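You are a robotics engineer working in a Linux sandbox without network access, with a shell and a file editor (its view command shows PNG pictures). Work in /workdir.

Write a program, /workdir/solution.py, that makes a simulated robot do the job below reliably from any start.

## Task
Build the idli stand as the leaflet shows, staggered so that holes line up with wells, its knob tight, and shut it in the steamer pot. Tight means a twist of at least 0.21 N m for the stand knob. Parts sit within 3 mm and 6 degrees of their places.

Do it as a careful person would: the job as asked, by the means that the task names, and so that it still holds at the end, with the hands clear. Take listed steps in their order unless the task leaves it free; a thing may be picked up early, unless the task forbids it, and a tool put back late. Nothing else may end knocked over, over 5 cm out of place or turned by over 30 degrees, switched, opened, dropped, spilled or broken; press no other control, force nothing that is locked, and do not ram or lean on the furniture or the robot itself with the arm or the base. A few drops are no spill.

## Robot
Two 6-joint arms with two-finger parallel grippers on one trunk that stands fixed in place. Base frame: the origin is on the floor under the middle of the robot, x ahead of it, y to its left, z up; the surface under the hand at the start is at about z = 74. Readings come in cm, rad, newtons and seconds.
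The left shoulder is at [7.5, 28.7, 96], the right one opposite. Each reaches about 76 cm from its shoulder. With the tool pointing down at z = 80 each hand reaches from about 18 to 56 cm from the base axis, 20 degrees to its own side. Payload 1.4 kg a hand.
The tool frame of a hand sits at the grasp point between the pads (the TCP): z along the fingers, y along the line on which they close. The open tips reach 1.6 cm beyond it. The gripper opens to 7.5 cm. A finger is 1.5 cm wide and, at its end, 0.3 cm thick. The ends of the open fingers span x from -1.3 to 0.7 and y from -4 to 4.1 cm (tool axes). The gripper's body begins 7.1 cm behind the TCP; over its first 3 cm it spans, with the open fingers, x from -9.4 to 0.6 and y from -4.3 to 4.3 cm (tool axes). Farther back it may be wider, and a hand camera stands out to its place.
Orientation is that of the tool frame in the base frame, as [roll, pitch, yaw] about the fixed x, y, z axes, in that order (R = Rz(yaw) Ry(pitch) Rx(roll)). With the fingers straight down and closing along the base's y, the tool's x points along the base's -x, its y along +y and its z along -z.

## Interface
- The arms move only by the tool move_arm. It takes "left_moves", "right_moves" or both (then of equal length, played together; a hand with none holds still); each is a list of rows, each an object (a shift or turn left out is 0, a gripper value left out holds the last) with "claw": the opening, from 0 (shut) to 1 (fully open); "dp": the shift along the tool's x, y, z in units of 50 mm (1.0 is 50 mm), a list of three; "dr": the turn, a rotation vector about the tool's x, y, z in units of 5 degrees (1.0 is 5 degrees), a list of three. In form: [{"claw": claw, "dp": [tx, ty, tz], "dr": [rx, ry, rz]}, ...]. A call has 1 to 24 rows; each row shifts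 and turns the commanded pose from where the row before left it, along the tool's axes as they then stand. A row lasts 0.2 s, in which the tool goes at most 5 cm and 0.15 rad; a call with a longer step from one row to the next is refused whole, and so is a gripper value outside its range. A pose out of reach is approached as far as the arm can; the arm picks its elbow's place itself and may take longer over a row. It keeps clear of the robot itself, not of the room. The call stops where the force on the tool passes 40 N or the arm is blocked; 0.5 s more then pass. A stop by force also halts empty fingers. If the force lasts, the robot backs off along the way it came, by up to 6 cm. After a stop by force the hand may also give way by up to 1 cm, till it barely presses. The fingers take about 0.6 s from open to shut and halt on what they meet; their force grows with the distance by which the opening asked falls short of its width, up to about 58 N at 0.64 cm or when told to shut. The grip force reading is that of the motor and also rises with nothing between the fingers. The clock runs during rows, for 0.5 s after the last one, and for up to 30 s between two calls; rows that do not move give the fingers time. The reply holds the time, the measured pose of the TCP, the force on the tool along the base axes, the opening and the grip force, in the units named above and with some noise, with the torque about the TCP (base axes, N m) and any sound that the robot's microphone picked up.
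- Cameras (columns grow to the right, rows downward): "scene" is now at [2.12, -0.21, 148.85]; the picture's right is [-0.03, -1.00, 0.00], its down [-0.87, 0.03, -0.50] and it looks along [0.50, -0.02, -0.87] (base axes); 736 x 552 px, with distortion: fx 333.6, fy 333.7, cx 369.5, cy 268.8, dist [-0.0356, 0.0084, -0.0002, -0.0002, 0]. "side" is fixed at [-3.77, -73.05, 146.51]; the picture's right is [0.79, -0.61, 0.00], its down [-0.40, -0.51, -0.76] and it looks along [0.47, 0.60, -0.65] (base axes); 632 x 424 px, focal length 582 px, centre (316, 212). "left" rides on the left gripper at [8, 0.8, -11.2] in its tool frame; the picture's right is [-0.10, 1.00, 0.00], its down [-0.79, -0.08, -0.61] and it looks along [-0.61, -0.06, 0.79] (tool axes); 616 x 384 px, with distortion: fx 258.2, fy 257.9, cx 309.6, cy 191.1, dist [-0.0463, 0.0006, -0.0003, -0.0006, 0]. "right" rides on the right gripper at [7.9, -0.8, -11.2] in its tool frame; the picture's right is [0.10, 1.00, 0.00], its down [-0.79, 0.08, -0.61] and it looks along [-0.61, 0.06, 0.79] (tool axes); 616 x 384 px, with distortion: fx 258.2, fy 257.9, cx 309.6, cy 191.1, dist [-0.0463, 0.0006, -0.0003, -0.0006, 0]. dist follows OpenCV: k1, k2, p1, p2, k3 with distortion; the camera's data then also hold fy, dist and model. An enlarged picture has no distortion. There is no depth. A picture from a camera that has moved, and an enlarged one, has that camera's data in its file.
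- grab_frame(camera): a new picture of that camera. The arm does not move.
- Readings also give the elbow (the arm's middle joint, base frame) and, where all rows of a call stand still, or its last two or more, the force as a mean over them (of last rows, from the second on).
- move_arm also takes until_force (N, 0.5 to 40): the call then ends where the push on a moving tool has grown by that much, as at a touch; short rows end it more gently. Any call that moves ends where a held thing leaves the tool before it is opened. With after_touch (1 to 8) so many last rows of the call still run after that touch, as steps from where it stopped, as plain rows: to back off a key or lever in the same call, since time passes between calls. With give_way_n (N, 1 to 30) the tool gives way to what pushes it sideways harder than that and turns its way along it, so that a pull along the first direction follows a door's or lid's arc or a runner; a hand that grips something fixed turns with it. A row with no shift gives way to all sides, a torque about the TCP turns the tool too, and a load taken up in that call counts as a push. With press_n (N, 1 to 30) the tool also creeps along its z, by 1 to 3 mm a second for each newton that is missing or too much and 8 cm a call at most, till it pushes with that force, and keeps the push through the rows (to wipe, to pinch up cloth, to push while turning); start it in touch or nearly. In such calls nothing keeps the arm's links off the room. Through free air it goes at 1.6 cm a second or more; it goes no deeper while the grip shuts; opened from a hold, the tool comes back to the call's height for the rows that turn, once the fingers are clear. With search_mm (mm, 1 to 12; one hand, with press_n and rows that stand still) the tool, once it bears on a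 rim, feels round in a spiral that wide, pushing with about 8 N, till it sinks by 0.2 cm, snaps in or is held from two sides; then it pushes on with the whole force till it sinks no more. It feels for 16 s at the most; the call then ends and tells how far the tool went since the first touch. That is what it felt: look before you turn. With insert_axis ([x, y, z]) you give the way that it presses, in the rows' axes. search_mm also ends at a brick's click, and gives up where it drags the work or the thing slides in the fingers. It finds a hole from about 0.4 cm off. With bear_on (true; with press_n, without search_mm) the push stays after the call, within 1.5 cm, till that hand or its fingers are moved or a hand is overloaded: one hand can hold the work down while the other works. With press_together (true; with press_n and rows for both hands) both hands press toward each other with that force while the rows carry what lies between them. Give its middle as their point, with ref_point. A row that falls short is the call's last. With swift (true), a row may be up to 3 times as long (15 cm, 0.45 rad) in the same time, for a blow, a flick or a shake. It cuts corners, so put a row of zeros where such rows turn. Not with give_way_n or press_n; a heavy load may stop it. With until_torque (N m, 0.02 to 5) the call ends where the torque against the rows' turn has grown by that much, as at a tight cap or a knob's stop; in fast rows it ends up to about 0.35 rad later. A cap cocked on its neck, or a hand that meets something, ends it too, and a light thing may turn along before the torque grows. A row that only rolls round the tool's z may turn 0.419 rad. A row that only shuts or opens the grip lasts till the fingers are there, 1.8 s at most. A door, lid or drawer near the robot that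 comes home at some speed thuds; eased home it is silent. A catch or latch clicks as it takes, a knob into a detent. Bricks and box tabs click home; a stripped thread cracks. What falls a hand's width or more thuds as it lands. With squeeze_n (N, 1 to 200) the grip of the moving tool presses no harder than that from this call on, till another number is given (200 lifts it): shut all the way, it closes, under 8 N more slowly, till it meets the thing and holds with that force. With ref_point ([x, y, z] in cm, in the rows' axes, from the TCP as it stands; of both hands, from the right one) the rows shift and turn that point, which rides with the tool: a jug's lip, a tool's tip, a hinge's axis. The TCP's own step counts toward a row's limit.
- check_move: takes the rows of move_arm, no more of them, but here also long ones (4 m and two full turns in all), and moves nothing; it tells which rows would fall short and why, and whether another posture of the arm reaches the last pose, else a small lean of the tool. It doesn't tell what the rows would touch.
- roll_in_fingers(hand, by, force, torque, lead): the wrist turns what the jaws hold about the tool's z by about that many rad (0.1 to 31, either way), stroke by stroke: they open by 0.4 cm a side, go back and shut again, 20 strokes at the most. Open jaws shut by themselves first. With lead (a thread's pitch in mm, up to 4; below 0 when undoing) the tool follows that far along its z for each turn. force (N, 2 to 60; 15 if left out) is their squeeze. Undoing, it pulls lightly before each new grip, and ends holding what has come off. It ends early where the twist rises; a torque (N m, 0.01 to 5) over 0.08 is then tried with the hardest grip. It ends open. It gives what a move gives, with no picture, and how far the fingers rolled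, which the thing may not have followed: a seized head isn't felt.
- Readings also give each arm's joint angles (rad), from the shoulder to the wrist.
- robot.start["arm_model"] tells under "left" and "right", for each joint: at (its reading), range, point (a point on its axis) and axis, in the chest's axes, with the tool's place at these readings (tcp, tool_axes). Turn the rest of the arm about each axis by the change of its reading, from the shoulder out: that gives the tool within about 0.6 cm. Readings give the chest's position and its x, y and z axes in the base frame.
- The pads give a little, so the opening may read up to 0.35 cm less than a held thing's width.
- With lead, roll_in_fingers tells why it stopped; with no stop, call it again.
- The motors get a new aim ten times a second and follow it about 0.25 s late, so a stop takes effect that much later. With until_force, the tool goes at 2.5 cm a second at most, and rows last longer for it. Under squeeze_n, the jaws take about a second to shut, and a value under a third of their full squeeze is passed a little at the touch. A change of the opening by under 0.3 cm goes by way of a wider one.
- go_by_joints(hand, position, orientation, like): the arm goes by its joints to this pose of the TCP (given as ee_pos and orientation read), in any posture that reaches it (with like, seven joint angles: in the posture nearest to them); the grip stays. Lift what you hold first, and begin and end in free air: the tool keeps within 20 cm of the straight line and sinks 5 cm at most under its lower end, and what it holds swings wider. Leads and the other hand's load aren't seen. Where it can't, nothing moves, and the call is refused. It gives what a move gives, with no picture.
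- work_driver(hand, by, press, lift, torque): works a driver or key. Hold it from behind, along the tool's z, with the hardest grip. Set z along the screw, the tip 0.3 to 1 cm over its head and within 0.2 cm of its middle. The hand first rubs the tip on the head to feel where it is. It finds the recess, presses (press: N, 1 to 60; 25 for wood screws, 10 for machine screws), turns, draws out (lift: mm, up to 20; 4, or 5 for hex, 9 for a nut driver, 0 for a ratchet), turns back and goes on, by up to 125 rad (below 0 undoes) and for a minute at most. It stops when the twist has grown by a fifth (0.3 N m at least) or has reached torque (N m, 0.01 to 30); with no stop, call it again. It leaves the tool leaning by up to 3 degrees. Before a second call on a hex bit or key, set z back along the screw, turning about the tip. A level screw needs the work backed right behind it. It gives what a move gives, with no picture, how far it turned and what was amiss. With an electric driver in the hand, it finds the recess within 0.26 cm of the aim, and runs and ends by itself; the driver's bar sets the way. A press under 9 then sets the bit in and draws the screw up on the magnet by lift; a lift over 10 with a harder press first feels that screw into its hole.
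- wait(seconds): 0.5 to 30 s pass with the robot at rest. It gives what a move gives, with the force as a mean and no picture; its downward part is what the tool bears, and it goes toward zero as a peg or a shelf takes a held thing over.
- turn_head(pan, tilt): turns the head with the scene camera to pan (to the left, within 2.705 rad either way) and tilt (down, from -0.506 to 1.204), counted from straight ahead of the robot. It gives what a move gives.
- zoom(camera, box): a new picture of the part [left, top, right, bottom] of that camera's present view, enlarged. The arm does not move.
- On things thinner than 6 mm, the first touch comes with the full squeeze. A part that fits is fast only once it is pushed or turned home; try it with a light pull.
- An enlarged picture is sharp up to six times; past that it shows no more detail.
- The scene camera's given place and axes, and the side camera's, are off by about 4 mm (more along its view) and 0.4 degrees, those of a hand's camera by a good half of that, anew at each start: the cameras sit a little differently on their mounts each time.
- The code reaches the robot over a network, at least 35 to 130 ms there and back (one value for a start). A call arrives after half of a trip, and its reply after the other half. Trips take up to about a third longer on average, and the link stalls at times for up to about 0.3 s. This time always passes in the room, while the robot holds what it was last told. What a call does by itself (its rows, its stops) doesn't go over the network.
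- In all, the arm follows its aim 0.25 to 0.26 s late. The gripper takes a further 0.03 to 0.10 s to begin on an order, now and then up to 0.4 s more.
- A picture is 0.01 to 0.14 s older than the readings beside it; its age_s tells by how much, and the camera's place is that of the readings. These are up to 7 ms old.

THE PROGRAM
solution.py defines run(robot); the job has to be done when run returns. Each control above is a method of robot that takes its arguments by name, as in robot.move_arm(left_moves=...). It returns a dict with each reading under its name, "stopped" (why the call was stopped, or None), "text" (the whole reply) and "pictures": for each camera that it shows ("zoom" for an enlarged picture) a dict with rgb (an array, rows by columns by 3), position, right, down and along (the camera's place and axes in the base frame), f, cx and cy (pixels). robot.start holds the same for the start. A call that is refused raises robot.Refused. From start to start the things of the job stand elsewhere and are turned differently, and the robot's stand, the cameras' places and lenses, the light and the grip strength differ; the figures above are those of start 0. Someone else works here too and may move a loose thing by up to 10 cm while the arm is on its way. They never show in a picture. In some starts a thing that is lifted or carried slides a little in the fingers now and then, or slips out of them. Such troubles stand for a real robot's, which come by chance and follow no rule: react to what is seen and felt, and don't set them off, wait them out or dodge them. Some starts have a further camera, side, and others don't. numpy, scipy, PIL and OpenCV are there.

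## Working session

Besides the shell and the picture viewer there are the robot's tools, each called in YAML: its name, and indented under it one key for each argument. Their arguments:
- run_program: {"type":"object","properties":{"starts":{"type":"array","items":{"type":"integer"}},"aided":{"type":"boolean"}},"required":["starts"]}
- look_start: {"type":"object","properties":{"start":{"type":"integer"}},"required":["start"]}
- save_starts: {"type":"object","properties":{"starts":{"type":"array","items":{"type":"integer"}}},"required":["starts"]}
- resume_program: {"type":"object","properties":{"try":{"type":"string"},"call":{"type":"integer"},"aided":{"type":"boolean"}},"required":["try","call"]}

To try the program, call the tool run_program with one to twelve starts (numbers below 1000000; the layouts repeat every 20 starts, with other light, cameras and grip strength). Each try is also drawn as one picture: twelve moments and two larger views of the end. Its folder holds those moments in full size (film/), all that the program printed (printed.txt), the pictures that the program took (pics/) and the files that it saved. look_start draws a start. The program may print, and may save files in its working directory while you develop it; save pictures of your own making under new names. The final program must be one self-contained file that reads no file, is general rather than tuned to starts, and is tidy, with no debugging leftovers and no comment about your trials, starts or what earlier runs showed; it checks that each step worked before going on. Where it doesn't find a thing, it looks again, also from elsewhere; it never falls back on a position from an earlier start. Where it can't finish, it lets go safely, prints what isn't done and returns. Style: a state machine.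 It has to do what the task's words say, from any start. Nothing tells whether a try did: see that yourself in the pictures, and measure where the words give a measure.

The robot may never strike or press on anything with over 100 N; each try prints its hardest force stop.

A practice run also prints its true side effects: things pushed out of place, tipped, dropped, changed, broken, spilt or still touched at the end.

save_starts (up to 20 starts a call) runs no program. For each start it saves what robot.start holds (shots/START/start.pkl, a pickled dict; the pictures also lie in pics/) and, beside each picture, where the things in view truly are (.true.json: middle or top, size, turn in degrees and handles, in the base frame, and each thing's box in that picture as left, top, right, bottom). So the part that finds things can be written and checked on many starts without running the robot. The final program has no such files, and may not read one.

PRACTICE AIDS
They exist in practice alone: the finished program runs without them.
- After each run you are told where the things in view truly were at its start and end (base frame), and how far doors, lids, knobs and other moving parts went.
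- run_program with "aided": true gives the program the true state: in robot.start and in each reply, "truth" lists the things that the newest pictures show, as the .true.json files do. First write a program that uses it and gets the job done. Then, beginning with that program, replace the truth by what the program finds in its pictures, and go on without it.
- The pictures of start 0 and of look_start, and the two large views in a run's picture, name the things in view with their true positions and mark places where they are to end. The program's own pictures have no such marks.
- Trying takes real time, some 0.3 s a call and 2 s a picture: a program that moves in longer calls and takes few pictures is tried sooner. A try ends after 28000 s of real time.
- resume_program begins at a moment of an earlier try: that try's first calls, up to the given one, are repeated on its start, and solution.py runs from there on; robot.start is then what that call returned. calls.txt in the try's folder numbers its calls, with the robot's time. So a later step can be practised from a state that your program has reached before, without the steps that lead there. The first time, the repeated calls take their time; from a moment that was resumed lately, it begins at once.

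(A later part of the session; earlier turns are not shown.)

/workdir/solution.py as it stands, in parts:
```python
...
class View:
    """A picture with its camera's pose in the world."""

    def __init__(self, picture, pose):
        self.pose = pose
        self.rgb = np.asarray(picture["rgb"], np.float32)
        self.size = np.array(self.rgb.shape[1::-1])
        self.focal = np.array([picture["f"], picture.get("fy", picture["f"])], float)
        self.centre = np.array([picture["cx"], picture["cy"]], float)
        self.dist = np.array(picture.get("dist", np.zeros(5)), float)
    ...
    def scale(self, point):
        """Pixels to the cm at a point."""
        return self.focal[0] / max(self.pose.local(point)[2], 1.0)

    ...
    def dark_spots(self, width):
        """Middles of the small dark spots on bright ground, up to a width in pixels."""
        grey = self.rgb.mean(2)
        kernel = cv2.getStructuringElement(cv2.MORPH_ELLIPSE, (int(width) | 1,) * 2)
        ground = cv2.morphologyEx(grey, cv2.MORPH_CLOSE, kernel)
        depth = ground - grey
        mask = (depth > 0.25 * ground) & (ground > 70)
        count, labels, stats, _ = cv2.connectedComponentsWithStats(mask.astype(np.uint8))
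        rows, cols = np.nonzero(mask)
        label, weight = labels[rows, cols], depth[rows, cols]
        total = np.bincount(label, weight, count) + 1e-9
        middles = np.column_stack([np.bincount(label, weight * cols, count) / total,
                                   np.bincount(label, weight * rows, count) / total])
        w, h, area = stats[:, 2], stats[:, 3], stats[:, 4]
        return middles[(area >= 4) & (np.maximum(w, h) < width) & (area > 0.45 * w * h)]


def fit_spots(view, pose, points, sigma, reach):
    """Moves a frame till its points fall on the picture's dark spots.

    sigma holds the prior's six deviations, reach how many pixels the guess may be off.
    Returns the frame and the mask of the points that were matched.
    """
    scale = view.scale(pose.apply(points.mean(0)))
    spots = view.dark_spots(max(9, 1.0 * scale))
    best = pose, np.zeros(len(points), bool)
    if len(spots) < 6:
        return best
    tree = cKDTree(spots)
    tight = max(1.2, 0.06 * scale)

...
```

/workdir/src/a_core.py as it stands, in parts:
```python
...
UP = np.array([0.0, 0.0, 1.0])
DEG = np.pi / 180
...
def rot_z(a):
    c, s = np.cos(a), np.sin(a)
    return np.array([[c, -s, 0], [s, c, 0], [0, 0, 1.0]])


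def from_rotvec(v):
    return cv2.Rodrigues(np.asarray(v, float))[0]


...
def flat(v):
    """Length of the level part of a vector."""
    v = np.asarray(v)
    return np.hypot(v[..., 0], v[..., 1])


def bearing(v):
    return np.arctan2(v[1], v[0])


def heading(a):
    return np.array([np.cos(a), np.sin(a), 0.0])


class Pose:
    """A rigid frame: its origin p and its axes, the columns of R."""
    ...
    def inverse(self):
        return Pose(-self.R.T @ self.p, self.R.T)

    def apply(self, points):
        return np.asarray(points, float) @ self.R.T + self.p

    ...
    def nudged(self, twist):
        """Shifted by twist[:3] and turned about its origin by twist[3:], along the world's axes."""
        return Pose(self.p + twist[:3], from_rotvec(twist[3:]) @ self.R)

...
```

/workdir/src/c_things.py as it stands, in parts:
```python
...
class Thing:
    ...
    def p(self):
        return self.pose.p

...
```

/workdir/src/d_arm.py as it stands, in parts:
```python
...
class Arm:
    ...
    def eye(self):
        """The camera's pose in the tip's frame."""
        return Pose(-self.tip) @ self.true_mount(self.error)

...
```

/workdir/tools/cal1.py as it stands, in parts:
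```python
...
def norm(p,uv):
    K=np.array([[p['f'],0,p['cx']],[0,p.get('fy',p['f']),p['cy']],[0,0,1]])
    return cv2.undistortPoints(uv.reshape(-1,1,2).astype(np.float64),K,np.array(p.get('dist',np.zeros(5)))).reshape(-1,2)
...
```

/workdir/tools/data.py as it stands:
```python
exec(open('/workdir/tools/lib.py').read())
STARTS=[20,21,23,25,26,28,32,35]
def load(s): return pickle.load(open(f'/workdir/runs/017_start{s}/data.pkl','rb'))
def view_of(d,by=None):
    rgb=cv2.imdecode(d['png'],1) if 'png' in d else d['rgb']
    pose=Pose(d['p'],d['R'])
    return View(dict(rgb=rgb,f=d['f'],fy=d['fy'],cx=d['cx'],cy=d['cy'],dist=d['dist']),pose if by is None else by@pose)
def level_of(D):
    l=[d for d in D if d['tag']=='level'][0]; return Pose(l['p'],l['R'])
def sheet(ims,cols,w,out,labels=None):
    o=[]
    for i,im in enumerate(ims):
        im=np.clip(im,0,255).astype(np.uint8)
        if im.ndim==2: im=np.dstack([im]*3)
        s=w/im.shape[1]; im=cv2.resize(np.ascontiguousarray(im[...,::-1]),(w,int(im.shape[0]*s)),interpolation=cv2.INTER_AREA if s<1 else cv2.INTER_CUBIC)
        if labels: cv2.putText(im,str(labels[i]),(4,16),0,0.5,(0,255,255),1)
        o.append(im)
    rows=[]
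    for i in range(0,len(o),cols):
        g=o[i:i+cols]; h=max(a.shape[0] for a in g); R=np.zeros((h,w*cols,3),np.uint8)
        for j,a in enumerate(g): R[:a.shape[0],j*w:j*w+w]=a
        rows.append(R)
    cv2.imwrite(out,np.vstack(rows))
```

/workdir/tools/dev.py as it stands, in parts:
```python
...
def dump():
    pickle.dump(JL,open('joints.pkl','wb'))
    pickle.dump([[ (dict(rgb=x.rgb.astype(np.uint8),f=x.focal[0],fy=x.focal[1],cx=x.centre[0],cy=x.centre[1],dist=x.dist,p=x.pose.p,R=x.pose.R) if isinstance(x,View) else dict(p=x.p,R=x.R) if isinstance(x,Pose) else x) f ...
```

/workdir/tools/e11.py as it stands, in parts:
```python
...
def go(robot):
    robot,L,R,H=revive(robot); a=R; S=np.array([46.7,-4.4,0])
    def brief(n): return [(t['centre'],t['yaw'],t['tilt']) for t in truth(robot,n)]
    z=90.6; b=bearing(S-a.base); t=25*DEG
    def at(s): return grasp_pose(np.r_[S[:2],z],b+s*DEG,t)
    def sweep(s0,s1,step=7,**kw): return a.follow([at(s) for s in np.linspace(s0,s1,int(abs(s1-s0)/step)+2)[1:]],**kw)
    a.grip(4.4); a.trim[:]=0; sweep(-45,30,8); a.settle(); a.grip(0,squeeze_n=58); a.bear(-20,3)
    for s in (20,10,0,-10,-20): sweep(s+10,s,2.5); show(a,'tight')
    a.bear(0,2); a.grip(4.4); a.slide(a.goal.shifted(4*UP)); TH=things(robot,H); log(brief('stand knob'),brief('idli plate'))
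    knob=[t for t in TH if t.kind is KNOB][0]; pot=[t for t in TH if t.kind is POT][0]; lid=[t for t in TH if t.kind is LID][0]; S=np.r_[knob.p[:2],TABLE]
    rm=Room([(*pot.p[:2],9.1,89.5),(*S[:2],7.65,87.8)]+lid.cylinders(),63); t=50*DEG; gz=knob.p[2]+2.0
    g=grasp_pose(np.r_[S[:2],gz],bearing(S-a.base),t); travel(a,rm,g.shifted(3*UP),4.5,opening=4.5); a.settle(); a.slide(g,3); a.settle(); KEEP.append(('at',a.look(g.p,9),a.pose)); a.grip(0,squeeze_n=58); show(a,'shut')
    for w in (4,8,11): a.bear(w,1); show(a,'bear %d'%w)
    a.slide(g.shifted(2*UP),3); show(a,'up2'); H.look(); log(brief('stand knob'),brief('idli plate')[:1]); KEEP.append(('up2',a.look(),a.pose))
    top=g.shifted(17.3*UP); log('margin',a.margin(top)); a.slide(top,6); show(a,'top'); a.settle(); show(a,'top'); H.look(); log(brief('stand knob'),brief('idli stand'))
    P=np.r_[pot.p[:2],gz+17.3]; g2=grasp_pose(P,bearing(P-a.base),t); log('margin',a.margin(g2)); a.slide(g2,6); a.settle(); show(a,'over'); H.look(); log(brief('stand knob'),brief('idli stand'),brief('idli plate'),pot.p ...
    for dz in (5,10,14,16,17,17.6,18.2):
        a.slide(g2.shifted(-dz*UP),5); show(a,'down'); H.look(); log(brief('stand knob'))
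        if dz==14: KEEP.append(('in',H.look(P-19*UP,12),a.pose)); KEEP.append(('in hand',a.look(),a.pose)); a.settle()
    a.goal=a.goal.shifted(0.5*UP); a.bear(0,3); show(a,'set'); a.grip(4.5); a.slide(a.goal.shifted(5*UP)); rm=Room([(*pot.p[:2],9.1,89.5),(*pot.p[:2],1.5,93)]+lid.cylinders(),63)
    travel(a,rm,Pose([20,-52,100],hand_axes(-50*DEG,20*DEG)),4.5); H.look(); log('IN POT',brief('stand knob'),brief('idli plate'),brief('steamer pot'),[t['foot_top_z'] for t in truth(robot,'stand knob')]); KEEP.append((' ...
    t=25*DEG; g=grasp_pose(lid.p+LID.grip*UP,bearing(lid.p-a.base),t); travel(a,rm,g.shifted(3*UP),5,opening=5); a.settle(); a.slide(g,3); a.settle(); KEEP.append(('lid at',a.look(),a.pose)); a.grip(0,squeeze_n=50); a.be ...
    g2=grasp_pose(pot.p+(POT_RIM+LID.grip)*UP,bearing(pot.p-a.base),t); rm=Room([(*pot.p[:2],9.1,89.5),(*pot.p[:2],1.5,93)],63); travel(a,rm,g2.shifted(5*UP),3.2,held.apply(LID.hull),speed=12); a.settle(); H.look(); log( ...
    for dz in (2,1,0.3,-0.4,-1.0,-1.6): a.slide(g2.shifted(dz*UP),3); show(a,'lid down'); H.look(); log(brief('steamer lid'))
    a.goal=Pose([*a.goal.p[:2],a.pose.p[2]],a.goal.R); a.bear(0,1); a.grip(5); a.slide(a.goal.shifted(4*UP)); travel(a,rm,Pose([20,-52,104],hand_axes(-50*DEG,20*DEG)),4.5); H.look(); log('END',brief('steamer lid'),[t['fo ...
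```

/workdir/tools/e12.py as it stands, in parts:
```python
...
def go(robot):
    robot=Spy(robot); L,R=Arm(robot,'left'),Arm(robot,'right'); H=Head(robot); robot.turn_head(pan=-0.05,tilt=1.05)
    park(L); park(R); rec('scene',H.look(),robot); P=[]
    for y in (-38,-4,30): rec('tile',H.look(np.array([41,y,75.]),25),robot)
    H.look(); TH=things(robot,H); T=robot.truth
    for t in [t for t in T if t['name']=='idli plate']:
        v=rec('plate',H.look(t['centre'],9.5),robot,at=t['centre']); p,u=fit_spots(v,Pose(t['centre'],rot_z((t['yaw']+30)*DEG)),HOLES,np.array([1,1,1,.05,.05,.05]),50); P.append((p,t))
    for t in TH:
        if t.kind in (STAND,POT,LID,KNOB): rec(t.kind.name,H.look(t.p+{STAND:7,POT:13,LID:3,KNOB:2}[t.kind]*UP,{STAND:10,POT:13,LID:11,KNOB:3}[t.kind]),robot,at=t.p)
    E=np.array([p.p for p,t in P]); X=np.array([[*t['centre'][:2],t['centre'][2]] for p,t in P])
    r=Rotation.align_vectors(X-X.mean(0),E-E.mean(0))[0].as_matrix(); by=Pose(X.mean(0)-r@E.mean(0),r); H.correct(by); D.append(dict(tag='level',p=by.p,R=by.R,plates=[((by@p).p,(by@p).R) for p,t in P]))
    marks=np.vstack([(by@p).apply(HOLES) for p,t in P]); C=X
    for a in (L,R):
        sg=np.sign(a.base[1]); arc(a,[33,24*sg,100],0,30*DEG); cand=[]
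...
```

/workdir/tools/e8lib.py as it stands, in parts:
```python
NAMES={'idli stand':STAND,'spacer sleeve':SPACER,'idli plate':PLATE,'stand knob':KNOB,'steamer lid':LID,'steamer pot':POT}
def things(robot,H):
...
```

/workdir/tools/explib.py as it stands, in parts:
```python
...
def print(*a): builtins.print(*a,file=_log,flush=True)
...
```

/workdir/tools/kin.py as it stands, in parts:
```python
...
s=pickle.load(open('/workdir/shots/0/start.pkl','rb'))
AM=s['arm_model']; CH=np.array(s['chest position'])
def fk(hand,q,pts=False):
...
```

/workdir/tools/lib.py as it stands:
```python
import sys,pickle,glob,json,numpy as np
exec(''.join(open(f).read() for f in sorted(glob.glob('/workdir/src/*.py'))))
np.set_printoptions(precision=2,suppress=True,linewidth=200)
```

View /workdir/v/t.png

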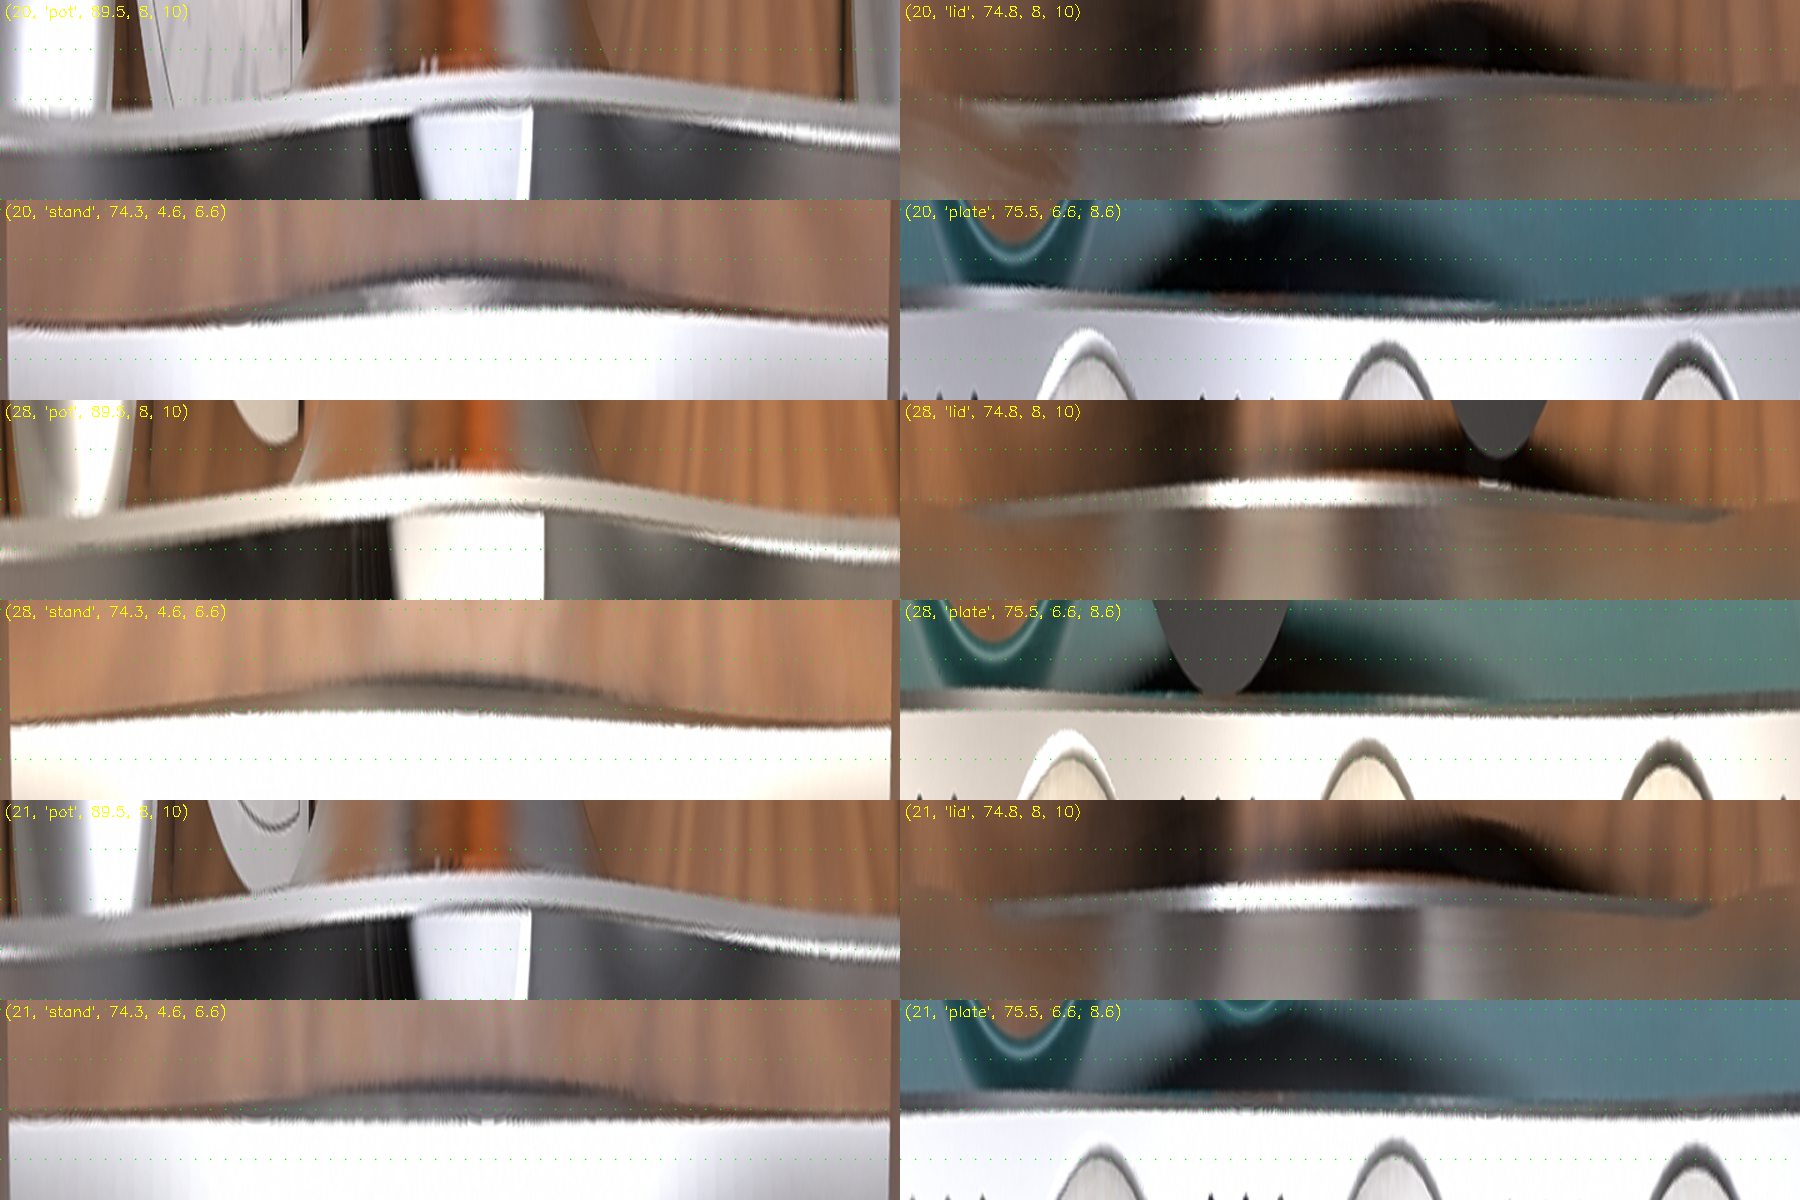

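```bash
cd /workdir; cp -r src v/src_old; cat > src/b_vision.py <<'EOF'
# ---------------------------------------------------------------- pictures

def picture_pose(picture):
    axes = np.column_stack([picture["right"], picture["down"], picture["along"]])
    return Pose(picture["position"], Rotation.from_matrix(axes).as_matrix())


class View:
    """A picture with its camera's pose in the world."""

    def __init__(self, picture, pose):
        self.pose = pose
        self.rgb = np.asarray(picture["rgb"], np.float32)
        self.size = np.array(self.rgb.shape[1::-1])
        self.focal = np.array([picture["f"], picture.get("fy", picture["f"])], float)
        self.centre = np.array([picture["cx"], picture["cy"]], float)
        self.dist = np.array(picture.get("dist", np.zeros(5)), float)

    def project(self, points):
        local = self.pose.local(points)
        xy = local[..., :2] / np.maximum(local[..., 2:], 0.1)
        if self.dist.any():
            r2 = np.minimum((xy ** 2).sum(-1, keepdims=True), 3.0)
            xy = xy * (1 + self.dist[0] * r2 + self.dist[1] * r2 ** 2)
        return xy * self.focal + self.centre

    def inside(self, pixels, margin=2):
        return ((pixels >= margin) & (pixels < self.size - margin)).all(-1)

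    def scale(self, point):
        """Pixels to the cm at a point."""
        return self.focal[0] / max(self.pose.local(point)[2], 1.0)

    def sample(self, pixels, image=None):
        pixels = np.asarray(pixels, np.float32)
        return cv2.remap(self.rgb if image is None else image, pixels[..., 0], pixels[..., 1],
                         cv2.INTER_LINEAR, borderMode=cv2.BORDER_REPLICATE)

    def dark_spots(self, width):
        """Middles of the small dark spots on bright ground, up to a width in pixels."""
        grey = self.rgb.mean(2)
        kernel = cv2.getStructuringElement(cv2.MORPH_ELLIPSE, (int(width) | 1,) * 2)
        ground = cv2.morphologyEx(grey, cv2.MORPH_CLOSE, kernel)
        depth = ground - grey
        mask = (depth > 0.25 * ground) & (ground > 60)
        count, labels, stats, _ = cv2.connectedComponentsWithStats(mask.astype(np.uint8))
        rows, cols = np.nonzero(mask)
        label, weight = labels[rows, cols], depth[rows, cols]
        total = np.bincount(label, weight, count) + 1e-9
        middles = np.column_stack([np.bincount(label, weight * cols, count) / total,
                                   np.bincount(label, weight * rows, count) / total])
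        w, h, area = stats[:, 2], stats[:, 3], stats[:, 4]
        return middles[(area >= 4) & (np.maximum(w, h) < width) & (area > 0.45 * w * h)]


def edge_field(rgb, floor=3.0):
    """Each pixel's edge as a complex number: up to 1 long, at twice the angle of its gradient."""
    soft = cv2.GaussianBlur(rgb, (0, 0), 0.8)
    dx, dy = cv2.Sobel(soft, -1, 1, 0, scale=0.125), cv2.Sobel(soft, -1, 0, 1, scale=0.125)
    xx, yy, xy = ((a * b).sum(2) for a, b in ((dx, dx), (dy, dy), (dx, dy)))
    noise = floor * (0.3 + soft.mean(2) / 150)
    return (xx - yy + 2j * xy) / (xx + yy + 3 * noise ** 2)


def refine(view, pose, twist, points, targets, normals, noise, sigma):
    """Improves the twist of a frame so that its points fall on target pixels, along the normals."""
    for _ in range(3):
        moved = pose.nudged(twist)
        world = moved.apply(points)
        pixels = view.project(world)
        slope = np.column_stack([((view.project(world + 0.01 * axis) - pixels) * normals).sum(1) / 0.01
                                 for axis in np.eye(3)])
        jacobian = np.c_[slope, np.cross(world - moved.p, slope)] * sigma / noise
        miss = ((targets - pixels) * normals).sum(1) / noise
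        weighted = jacobian.T / (1 + (miss / 2) ** 2)
        twist = twist + sigma * np.linalg.solve(weighted @ jacobian + np.eye(6), weighted @ miss - twist / sigma)
    return twist


def fit_spots(view, pose, points, sigma, reach, rolls=(0.0,)):
    """Moves a frame till its points fall on the picture's dark spots.

    sigma holds the prior's six deviations, reach how many pixels the guess may be off and rolls
    the turns of the picture to try. Returns the frame and the mask of the points that were matched.
    """
    scale = view.scale(pose.apply(points.mean(0)))
    spots = view.dark_spots(max(9, 1.0 * scale))
    best = pose, np.zeros(len(points), bool)
    if len(spots) < 6:
        return best
    tree, guess, leads = cKDTree(spots), view.project(pose.apply(points)), []
    for roll in rolls:
        rolled = (guess - guess.mean(0)) @ rot_z(roll)[:2, :2] + guess.mean(0)
        shifts = (spots[None] - rolled[:, None]).reshape(-1, 2)
        shifts = shifts[np.hypot(*shifts.T) < reach]
        if len(shifts):
            votes = cKDTree(shifts).query_ball_point(shifts, 0.35 * scale, return_length=True)
            for _ in range(3):
                shift = shifts[np.argmax(votes)]
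                leads.append((votes.max(), rolled + shift))
                votes = np.where(np.hypot(*(shifts - shift).T) < 0.6 * scale, 0, votes)
    tight = max(1.2, 0.06 * scale)
    for _, pixels in sorted(leads, key=lambda lead: -lead[0])[:8]:
        twist = np.zeros(6)
        for gate in (0.45 * scale, 0.45 * scale, 0.4 * scale, 0.3 * scale, 0.15 * scale, tight):
            gap, nearest = tree.query(pixels)
            used = gap < gate
            if used.sum() < 5:
                break
            twist = refine(view, pose, twist, points[used].repeat(2, 0), spots[nearest[used]].repeat(2, 0),
                           np.tile(np.eye(2), (used.sum(), 1)), 0.25 * gate, sigma)
            pixels = view.project(pose.nudged(twist).apply(points))
        else:
            used = tree.query(pixels)[0] < tight
            if used.sum() > best[1].sum():
                best = pose.nudged(twist), used
    return best


class Outline:
    """The edges that a round thing shows.

    An arc (radius, height, bulge, first, last) runs between two angles, in degrees from its point
    nearest the camera, on both sides; a bead's outline bulges out, or in, by the bead's radius.
    A wall (radius, low, high) gives the two upright edges of a cylinder. grain is the finest
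    detail that counts.
    """

    def __init__(self, grain, arcs, walls=()):
        self.grain, self.arcs, self.walls = grain, arcs, walls

    def seen_from(self, eye):
        """Points on the edges and the edges' directions, for a camera at a point of the thing's frame."""
        points, tangents = [], []
        for radius, height, bulge, first, last in self.arcs:
            count = int(np.clip((last - first) * DEG * radius / (3 * self.grain), 3, 60))
            angles = (first + (last - first) * (np.arange(count) + 0.5) / count) * DEG
            angles = bearing(eye) + np.r_[angles, -angles]
            out = np.column_stack([np.cos(angles), np.sin(angles), 0 * angles])
            middle, along = radius * out + height * UP, np.cross(UP, out)
            across = np.cross(along, eye - middle) * np.sign(eye[2] - height)
            points.append(middle + bulge * across / np.linalg.norm(across, axis=1, keepdims=True))
            tangents.append(along)
        for radius, low, high in self.walls:
            heights = np.linspace(low, high, int(np.clip((high - low) / (3 * self.grain), 3, 30)))
            for side in (-1, 1):
                foot = radius * heading(bearing(eye) + side * np.arccos(min(radius / flat(eye), 1)))
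                points.append(foot + heights[:, None] * UP)
                tangents.append(np.tile(UP, (len(heights), 1)))
        return np.vstack(points), np.vstack(tangents)

    def in_picture(self, view, pose):
        """The edges' points in the thing's frame, their pixels and their normals in the picture."""
        points, tangents = self.seen_from(pose.local(view.pose.p))
        pixels = view.project(pose.apply(points))
        along = view.project(pose.apply(points + 0.01 * tangents)) - pixels
        return points, pixels, along[:, ::-1] * [1, -1] / (np.linalg.norm(along, axis=1, keepdims=True) + 1e-9)

    def best_shift(self, view, pose, reach):
        """The shift in the picture, up to a reach in cm, that lays the outline best on its edges."""
        scale = view.scale(pose.p)
        shrink = max(self.grain * scale / 1.2, 1.0)
        _, pixels, normals = self.in_picture(view, pose)
        span = int(reach * scale / shrink) + 1
        field = edge_field(cv2.resize(view.rgb, None, fx=1 / shrink, fy=1 / shrink, interpolation=cv2.INTER_AREA))
        field = np.pad(field, 2 * span + 2)
        corners = np.round((pixels + 0.5) / shrink - 0.5).astype(int) + span + 2
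        total = np.zeros((2 * span + 1,) * 2)
        for (x, y), turn in zip(corners, (normals @ [1, -1j]) ** 2):
            window = field[max(y, 0):y + 2 * span + 1, max(x, 0):x + 2 * span + 1]
            if window.shape == total.shape:
                total += (window * turn).real
        offsets = np.moveaxis(np.mgrid[-span:span + 1, -span:span + 1][::-1], 0, -1)
        total *= 1 - 0.15 * (offsets ** 2).sum(-1) / span ** 2
        return offsets[np.unravel_index(np.argmax(total), total.shape)] * shrink

    def fit(self, view, pose, sigma, reach):
        """Moves a pose till the outline lies on the picture's edges; also tells what share of it does."""
        grain = max(self.grain * view.scale(pose.p), 1.2)
        soft = cv2.GaussianBlur(view.rgb, (0, 0), max(0.25 * grain, 0.7))
        shift, twist, share = self.best_shift(view, pose, reach), np.zeros(6), 0.0
        for gate in np.array([2.0, 2.0, 1.5, 1.0, 0.7, 0.5]) * grain:
            points, pixels, normals = self.in_picture(view, pose.nudged(twist))
            pixels, shift = pixels + shift, 0
            offsets, found = nearest_edges(view, soft, pixels, normals, gate)
            if found.sum() < 8:
                return pose, 0.0
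            share = found.mean()
            twist = refine(view, pose, twist, points[found], (pixels + offsets[:, None] * normals)[found],
                           normals[found], 0.4 * gate, sigma)
        return pose.nudged(twist), share


def nearest_edges(view, image, pixels, normals, gate):
    """For each pixel, how far along its normal a clear edge that runs its way lies, and whether one does."""
    steps = np.linspace(-gate - 1.5, gate + 1.5, 31)
    line = pixels[:, None] + steps[:, None] * normals[:, None]

    def slope(direction):
        ahead, behind = (view.sample(line + sign * direction[:, None], image) for sign in (0.7, -0.7))
        return np.linalg.norm(ahead - behind, axis=2) / (0.3 + (ahead + behind).mean(2) / 300)

    across, along = slope(normals), slope(normals[:, ::-1] * [1, -1])
    before, here, after = across[:, :-2], across[:, 1:-1], across[:, 2:]
    peaks = (here >= before) & (here > after) & (here > 4.0) & (along[:, 1:-1] < 0.55 * here)
    offsets = steps[1:-1] + (steps[1] - steps[0]) * (after - before) / np.maximum(4 * here - 2 * (before + after), 1e-6)
    merit = np.where(peaks & (np.abs(offsets) < gate), np.sqrt(here) * np.exp(-(offsets / (gate + 1)) ** 2), 0)
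    best = np.arange(len(pixels)), merit.argmax(1)
    return offsets[best], (merit[best] > 0) & view.inside(pixels, gate + 2)


EOF
cat >> tools/data.py <<'EOF'
def draw(v,outline,pose,im=None,col=(0,255,0),k=1):
    im=v.rgb.copy() if im is None else im
    for x,y in outline.in_picture(v,pose)[1]: cv2.circle(im,(int(round((x+.5)*k*8-4)),int(round((y+.5)*k*8-4))),10,col,-1,cv2.LINE_AA,3)
    return im
def crop(v,outline,poses,pad=1.25):
    px=outline.in_picture(v,poses[-1])[1]; c=(px.min(0)+px.max(0))/2; h=(px.max(0)-px.min(0)).max()/2*pad; k=480/(2*h)
    M=np.array([[k,0,240-k*c[0]],[0,k,240-k*c[1]]]); im=cv2.warpAffine(v.rgb,M,(480,480),flags=cv2.INTER_CUBIC)
    im=np.clip(im,0,255).astype(np.uint8)
    for pose,col in zip(poses[::-1],[(0,255,0),(255,0,255)]):
        for x,y in outline.in_picture(v,pose)[1]@M[:,:2].T+M[:,2]: cv2.circle(im,(int(round(x*8)),int(round(y*8))),9,col,-1,cv2.LINE_AA,3)
    return im[::-1,::-1] if v.pose.R[2,1]>0 else im
EOF
cat > v/t1.py <<'EOF'
exec(open('/workdir/tools/data.py').read())
O=dict(pot=Outline(0.1,[(8.93,15.33,0.17,0,180),(8.93,15.33,-0.17,0,180)]),
 lid=Outline(0.1,[(8.95,0.75,0.14,0,130),(8.95,0.75,-0.14,0,110),(1.3,7.1,0.35,70,180)]),
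 stand=Outline(0.08,[(5.42,0.33,0,0,180),(0.8,1.6,0,0,130)],[(0.3,2,16)]),
 knob=Outline(0.06,[(1.3,2.95,0.16,90,180),(1.44,1.8,0,0,80),(0.85,0,0,0,80)],[(1.46,1.9,2.9),(0.85,0.1,1.0)]),
 spacer=Outline(0.04,[(0.8,2,0,0,180),(0.4,2,0,0,180),(0.8,0,0,0,80)],[(0.8,0.1,1.9)]))
rod=Outline(0.035,[(0.18,16.3,0,0,180)],[(0.3,13,16)])
ims=[];lab=[]
for s in (20,28):
    D=load(s); by=level_of(D)
    for d in D:
        k=d['tag'] if d['tag'] in O else d.get('kind')
        if k not in O: continue
        v=view_of(d,by if d['tag'] in O else None); o=rod if k=='stand' and 'kind' in d else O[k]
        p0=Pose(d['at']); p,sh=o.fit(v,p0,np.array([1,1,1,1e-3,1e-3,1e-3]),1.2); print(s,d['tag'],k,p.p-p0.p,round(sh,2))
        ims.append(crop(v,o,[p])); lab.append('%d %s %s %.2f'%(s,d['tag'],k,sh))
sheet(ims[:24],6,330,'v/t.png',lab)
EOF
python3 v/t1.py
```

```text
20 stand stand [-0.07 -0.06 -0.07] 0.91
20 pot pot [-0.07 -0.1  -0.02] 0.84
20 lid lid [-0.3   0.13  0.29] 0.8
20 knob knob [-0.82  0.35  1.4 ] 0.51
20 hover stand [0.29 0.02 0.02] 0.32
20 near stand [ 0.23 -0.07  0.12] 0.86
20 hover spacer [-0.32  0.36 -0.62] 0.83
20 near spacer [-0.43  0.21 -0.29] 0.9
20 hover spacer [-0.27  0.21 -0.59] 0.84
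20 near spacer [-0.39  0.13 -0.41] 0.87
20 hover knob [-0.68 -0.13 -0.1 ] 0.55
20 near knob [-0.46 -0.07 -0.27] 0.74
20 hover lid [-0.81 -0.51 -0.46] 0.31
20 near lid [-0.48 -0.47 -0.32] 0.24
20 hover stand [ 0.36 -0.03 -1.  ] 0.26
20 near stand [ 0.11 -0.06 -0.15] 0.55
28 stand stand [ 0.01  0.05 -0.18] 0.92
28 pot pot [ 0.06 -0.01 -0.23] 0.84
28 lid lid [-0.08  0.16  0.04] 0.82
28 knob knob [-0.26 -0.04  0.48] 0.5
28 hover spacer [-0.08 -0.08 -0.49] 0.75
28 near spacer [-0.02 -0.19 -0.28] 0.82
28 hover spacer [-0.12  0.18 -0.23] 0.76
28 near spacer [-0.07  0.19 -0.21] 0.86
28 hover knob [-0.2  -0.15  0.11] 0.66
28 near knob [-0.18 -0.1  -0.06] 0.63
28 hover lid [-0.52 -0.34  0.38] 0.51
28 near lid [-0.47 -0.34  0.24] 0.37
28 hover stand [ 0.11  0.45 -0.68] 0.26
28 near stand [ 0.04  0.32 -0.43] 0.82
```

View /workdir/v/t.png

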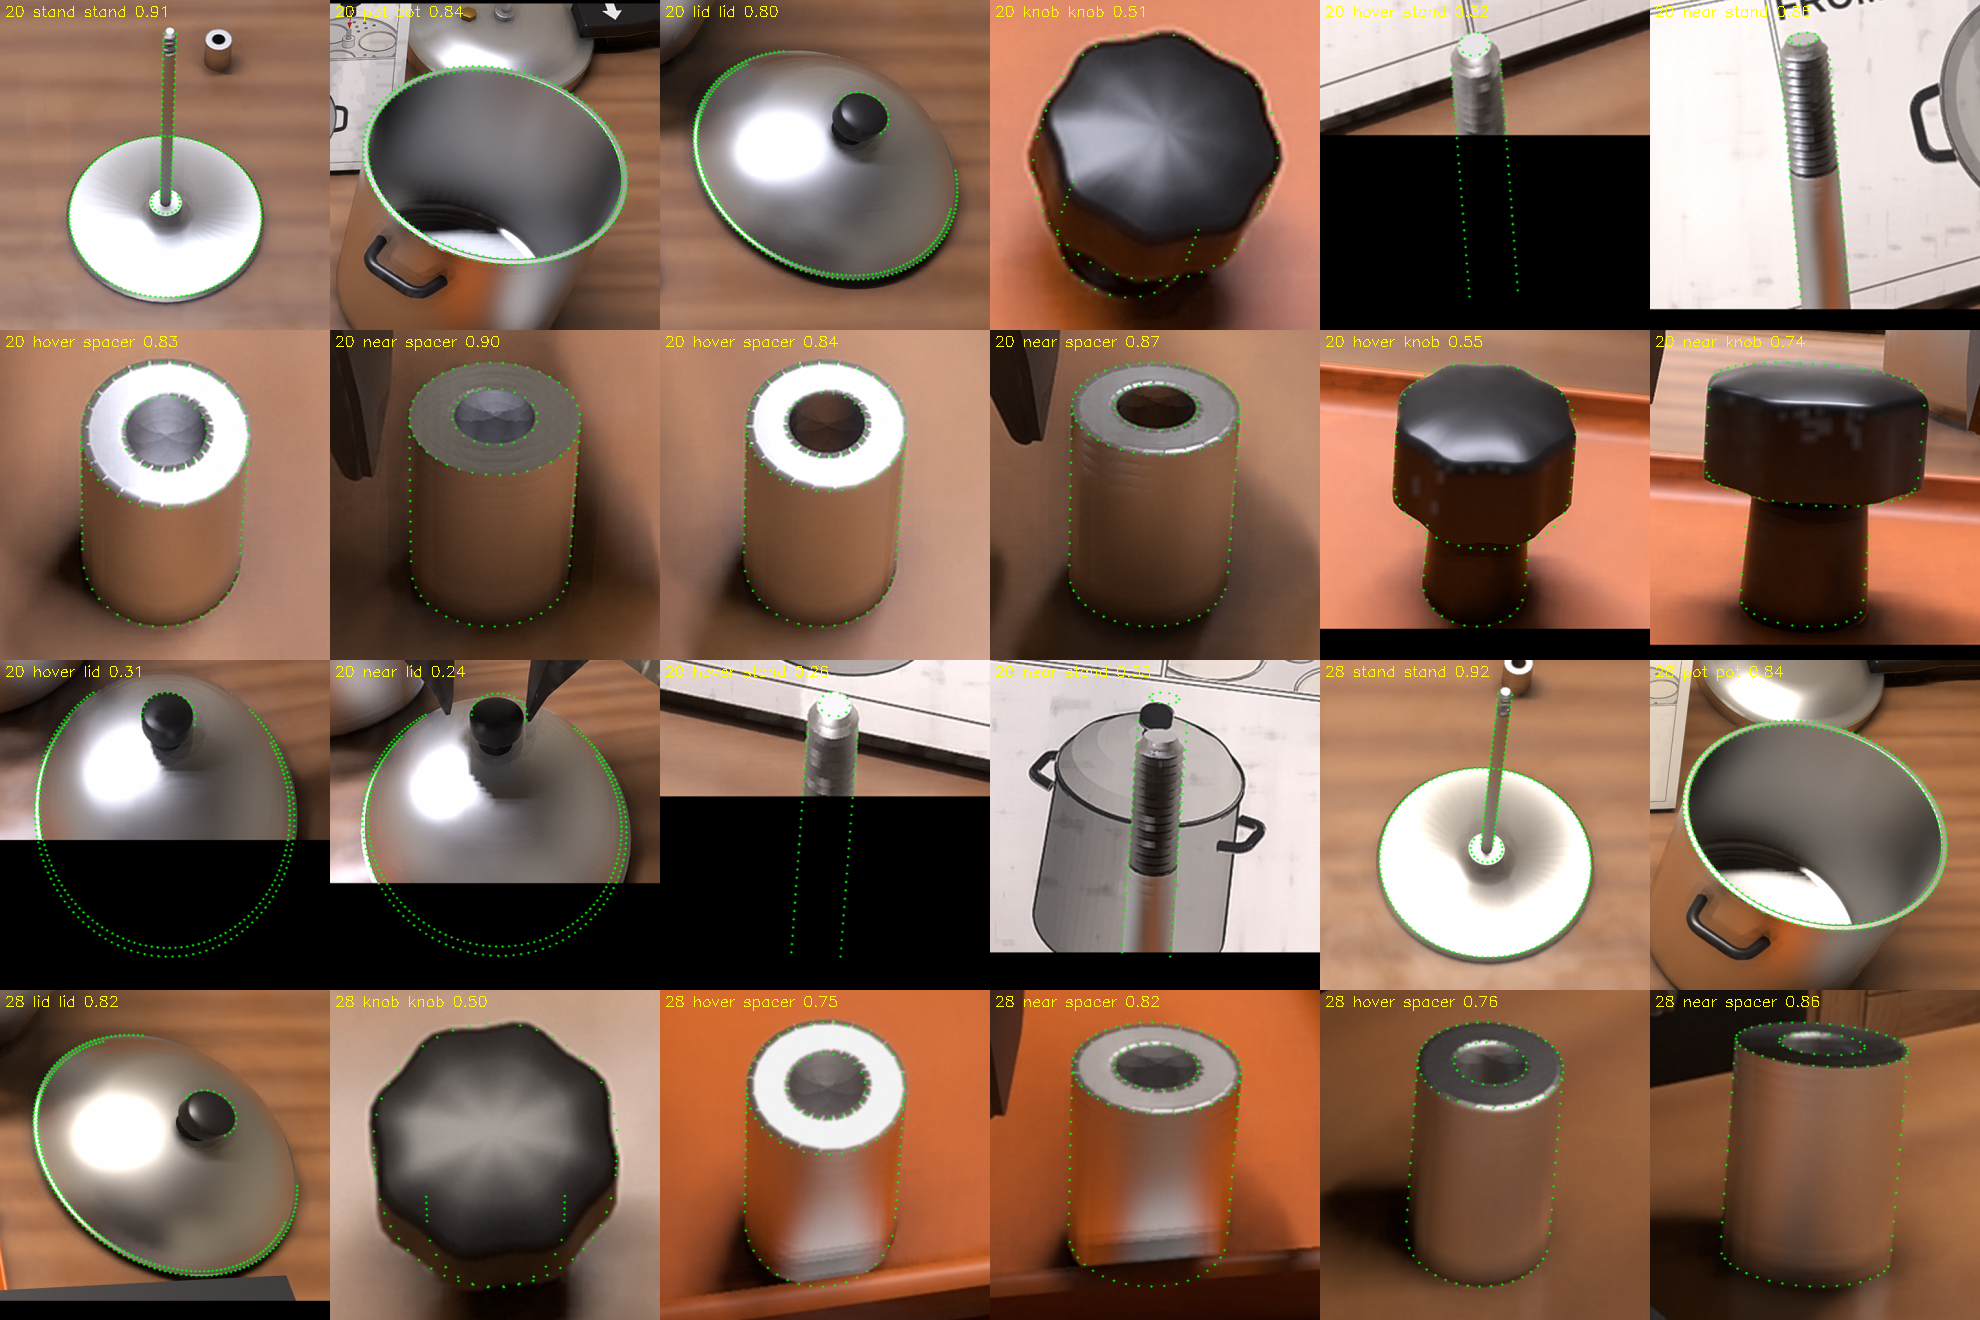

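```bash
cd /workdir; cat > v/t2.py <<'EOF'
exec(open('/workdir/tools/data.py').read())
HP=np.array([4.0,5.2,8,6.4,14,6.4])
def holes(h): return np.array([r*heading((a+k)*DEG) for k in (0,120,240) for r,a in [(h[0],0),(h[1],-h[2]),(h[1],h[2]),(h[3],-h[4]),(h[5],0),(h[3],h[4])]])
# parameter vector
P0=dict(pot=[8.93,15.33,0.17],lid=[8.95,0.9,0.14,1.3,7.1],stand=[5.42,0.33,0.8,1.6,0.3],plate=[7.58,0.0,0.08,0.88,1.2],spacer=[0.79,2.0,0.4])
def mk(k,p):
    if k=='pot': return Outline(0.1,[(p[0],p[1],p[2],0,180),(p[0],p[1],-p[2],0,180)])
    if k=='lid': return Outline(0.1,[(p[0],p[1],p[2],0,130),(p[0],p[1],-p[2],0,110),(p[3],p[4],0.35,80,180)])
    if k=='stand': return Outline(0.08,[(p[0],p[1],0,0,180),(p[2],p[3],0,0,130)],[(p[4],2,16)])
    if k=='plate': return Outline(0.08,[(p[0],p[1],p[2],0,180),(p[0],p[1],-p[2],0,180),(p[3],p[4],0,0,180)])
    if k=='spacer': return Outline(0.04,[(p[0],p[1],0,0,180),(p[2],p[1],0,0,180)])
NM={'steamer pot':'pot','steamer lid':'lid','idli stand':'stand','idli plate':'plate','spacer sleeve':'spacer'}
def fixed(o,eye,counts=None):
    return o.seen_from(eye)[0]
OBS=[];LV={}
for it in range(2):
  OBS=[]
  for si,s in enumerate(STARTS):
    D=load(s); by=LV.get(s,level_of(D)); LV[s]=by
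    for d in D:
        if d['tag'] not in ('plate','pot','lid','stand','knob'): continue
        v=view_of(d,by)
        for t in d['truth']:
            k=NM.get(t['name'])
            if not k or t['tilt']>0: continue
            c=np.array([*t['centre'][:2],75.5 if k=='plate' else t['foot_top_z'][0]])
            if k!='spacer' and (k!=d['tag'] or flat(c-d['at'])>1): continue
            if not v.inside(v.project(c),40): continue
            o=mk(k,P0[k]); g=Pose(c,rot_z((t['yaw']+30)*DEG)); p,sh=o.fit(v,g,np.array([.3,.3,.3,1e-4,1e-4,1e-4]),0.6)
            if sh<0.6: print('low',s,k,sh); continue
            pts,px,n=o.in_picture(v,p); off,f=nearest_edges(v,cv2.GaussianBlur(v.rgb,(0,0),0.7),px,n,max(0.06*v.scale(c),1.2))
            ob=dict(s=si,k=k,v=v,g=g,eye=p.local(v.pose.p),t=(px+off[:,None]*n),n=n,f=f,N=len(px))
            if k=='plate':
                q,u=fit_spots(v,g,holes(HP),np.array([1,1,1,.05,.05,.05]),30); sp=v.dark_spots(v.scale(c)); ob['h']=sp[cKDTree(sp).query(v.project(q.apply(holes(HP))))[1]]; ob['u']=u
            OBS.append(ob)
  keys=list(P0); cuts=np.cumsum([0]+[len(P0[k]) for k in keys]); NP=cuts[-1]
  def unpack(x): return {k:x[cuts[i]:cuts[i+1]] for i,k in enumerate(keys)},x[NP:NP+6],x[NP+6:NP+6+48].reshape(8,6),x[NP+54:].reshape(-1,3)
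  def pts_fixed(k,p,eye):
    o=mk(k,p); o0=mk(k,P0[k]); a=o.seen_from(eye)[0]; return a
  def res(x):
    P,H,C,E=unpack(x); R=[]; piv=np.array([2,0,149.])
    for ob,e in zip(OBS,E):
        g=ob['g'].nudged(np.r_[e[:2],0,0,0,e[2]]); c=C[ob['s']]; W=Pose(piv+c[:3],from_rotvec(c[3:]))@Pose(-piv)@g
        o=mk(ob['k'],P[ob['k']]); a=o.seen_from(ob['eye'])[0]
        if len(a)!=ob['N']: a=mk(ob['k'],P0[ob['k']]).seen_from(ob['eye'])[0]
        R.append((((ob['v'].project(W.apply(a))-ob['t'])*ob['n']).sum(1))[ob['f']]/1.0)
        if 'h' in ob: R.append((ob['v'].project(W.apply(holes(H)))-ob['h'])[ob['u']].ravel()/0.25)
    return np.r_[np.concatenate(R),(E/[0.03,0.03,0.3*DEG]).ravel(),(x[:NP]-x0[:NP])/0.3]
  x0=np.r_[np.concatenate([P0[k] for k in keys]),HP,np.zeros(48+3*len(OBS))]
  # sparsity
  import scipy.sparse as sp
  rows=[ob['f'].sum()+(2*ob['u'].sum() if 'h' in ob else 0) for ob in OBS]; S=sp.lil_matrix((sum(rows)+3*len(OBS)+NP,len(x0))); r=0
  for i,(ob,n) in enumerate(zip(OBS,rows)):
    j=keys.index(ob['k']); S[r:r+n,cuts[j]:cuts[j+1]]=1; S[r:r+n,NP:NP+6]=1; S[r:r+n,NP+6+6*ob['s']:NP+12+6*ob['s']]=1; S[r:r+n,NP+54+3*i:NP+57+3*i]=1; r+=n
  for i in range(3*len(OBS)): S[r+i,NP+54+i]=1
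  for i in range(NP): S[r+3*len(OBS)+i,i]=1
  from scipy.optimize._numdiff import approx_derivative,group_columns
  x=x0.copy(); S=S.tocsc(); grp=group_columns(S)
  for _ in range(4):
    J=approx_derivative(res,x,method='2-point',abs_step=1e-5,sparsity=(S,grp)).toarray(); f=res(x); w=1/(1+(f/1.5)**2); x=x-np.linalg.solve((J.T*w)@J+1e-3*np.eye(len(x)),(J.T*w)@f)
  sd=np.sqrt(np.diag(np.linalg.inv((J.T*w)@J+1e-3*np.eye(len(x)))))
  P,H,C,E=unpack(x); np.set_printoptions(precision=3); print(P,H,'\nsd',sd[:NP+6]); print(np.c_[C[:,:3],C[:,3:]/DEG]); print('E rms',E.std(0),'res',np.median(abs(res(x))))
  for k in keys: print(k,np.mean([e for ob,e in zip(OBS,E) if ob['k']==k],0))
  P0={k:list(v) for k,v in P.items()}; HP=H; piv=np.array([2,0,149.])
  for s,c in zip(STARTS,C): LV[s]=(Pose(piv+c[:3],from_rotvec(c[3:]))@Pose(-piv)).inverse()@LV[s]
pickle.dump({s:(p.p,p.R) for s,p in LV.items()},open('v/levels.pkl','wb'))
EOF
time python3 v/t2.py
```

```text
low 32 spacer 0.48333333333333334
{'pot': array([ 8.893, 15.433,  0.173]), 'lid': array([8.984, 0.867, 0.128, 1.227, 7.203]), 'stand': array([5.41 , 0.328, 0.801, 1.628, 0.291]), 'plate': array([7.553, 0.009, 0.09 , 0.889, 1.13 ]), 'spacer': array([0.764, 1.869, 0.391])} [ 3.998  5.197  8.001  6.396 14.001  6.396] 
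sd [0.003 0.022 0.001 0.003 0.03  0.001 0.019 0.041 0.002 0.024 0.046 0.084 0.002 0.002 0.001 0.    0.003 0.008 0.002 0.022 0.002 0.001 0.001 0.009 0.002 0.007 0.002]
[[-0.279  0.034 -0.118  0.034 -0.157 -0.123]
 [-0.088 -0.287 -0.117  0.208 -0.076  0.011]
 [-0.291 -0.195 -0.18   0.145 -0.173 -0.035]
 [-0.06  -0.017 -0.025  0.024 -0.038 -0.004]
 [ 0.062 -0.353 -0.055  0.234  0.029  0.09 ]
 [-0.12  -0.295 -0.137  0.238 -0.091  0.015]
 [ 0.02  -0.256 -0.096  0.115 -0.043  0.119]
 [-0.078 -0.14  -0.064  0.102 -0.065  0.   ]]
E rms [0.026 0.026 0.003] res 0.22427393760138786
pot [-0.004 -0.005 -0.   ]
lid [-0.019 -0.011 -0.   ]
stand [ 0.001  0.    -0.   ]
plate [ 0.001 -0.001  0.   ]
spacer [0.009 0.007 0.   ]
low 23 spacer 0.5833333333333334
low 32 spacer 0.5166666666666667
{'pot': array([ 8.894, 15.44 ,  0.174]), 'lid': array([8.99 , 0.885, 0.123, 1.221, 7.219]), 'stand': array([5.411, 0.328, 0.828, 1.675, 0.29 ]), 'plate': array([7.554, 0.008, 0.091, 0.9  , 1.101]), 'spacer': array([0.764, 1.869, 0.391])} [ 3.998  5.197  8.001  6.396 14.001  6.396] 
sd [0.003 0.017 0.001 0.003 0.024 0.001 0.008 0.028 0.002 0.022 0.028 0.055 0.002 0.002 0.001 0.    0.002 0.004 0.3   0.3   0.3   0.001 0.001 0.009 0.001 0.007 0.002]
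[[-0.015 -0.016 -0.024  0.007 -0.018  0.008]
 [ 0.009 -0.011  0.009  0.008  0.009  0.001]
 [-0.063 -0.031 -0.065  0.018 -0.053  0.003]
 [ 0.004 -0.011 -0.003  0.007  0.002  0.003]
 [-0.013  0.002 -0.007 -0.    -0.009 -0.003]
 [-0.013 -0.014 -0.015  0.009 -0.013  0.007]
 [-0.01  -0.036 -0.029  0.023 -0.016  0.014]
 [ 0.012 -0.002  0.007  0.002  0.009 -0.001]]
E rms [0.025 0.026 0.003] res 0.22099034720617397
pot [-0.    -0.001 -0.   ]
lid [-0.02  -0.011 -0.   ]
stand [ 0.001  0.001 -0.   ]
plate [ 0.001 -0.001  0.   ]
spacer [0.008 0.004 0.   ]
real	0m27.915s
user	0m27.293s
sys	0m1.292s
```

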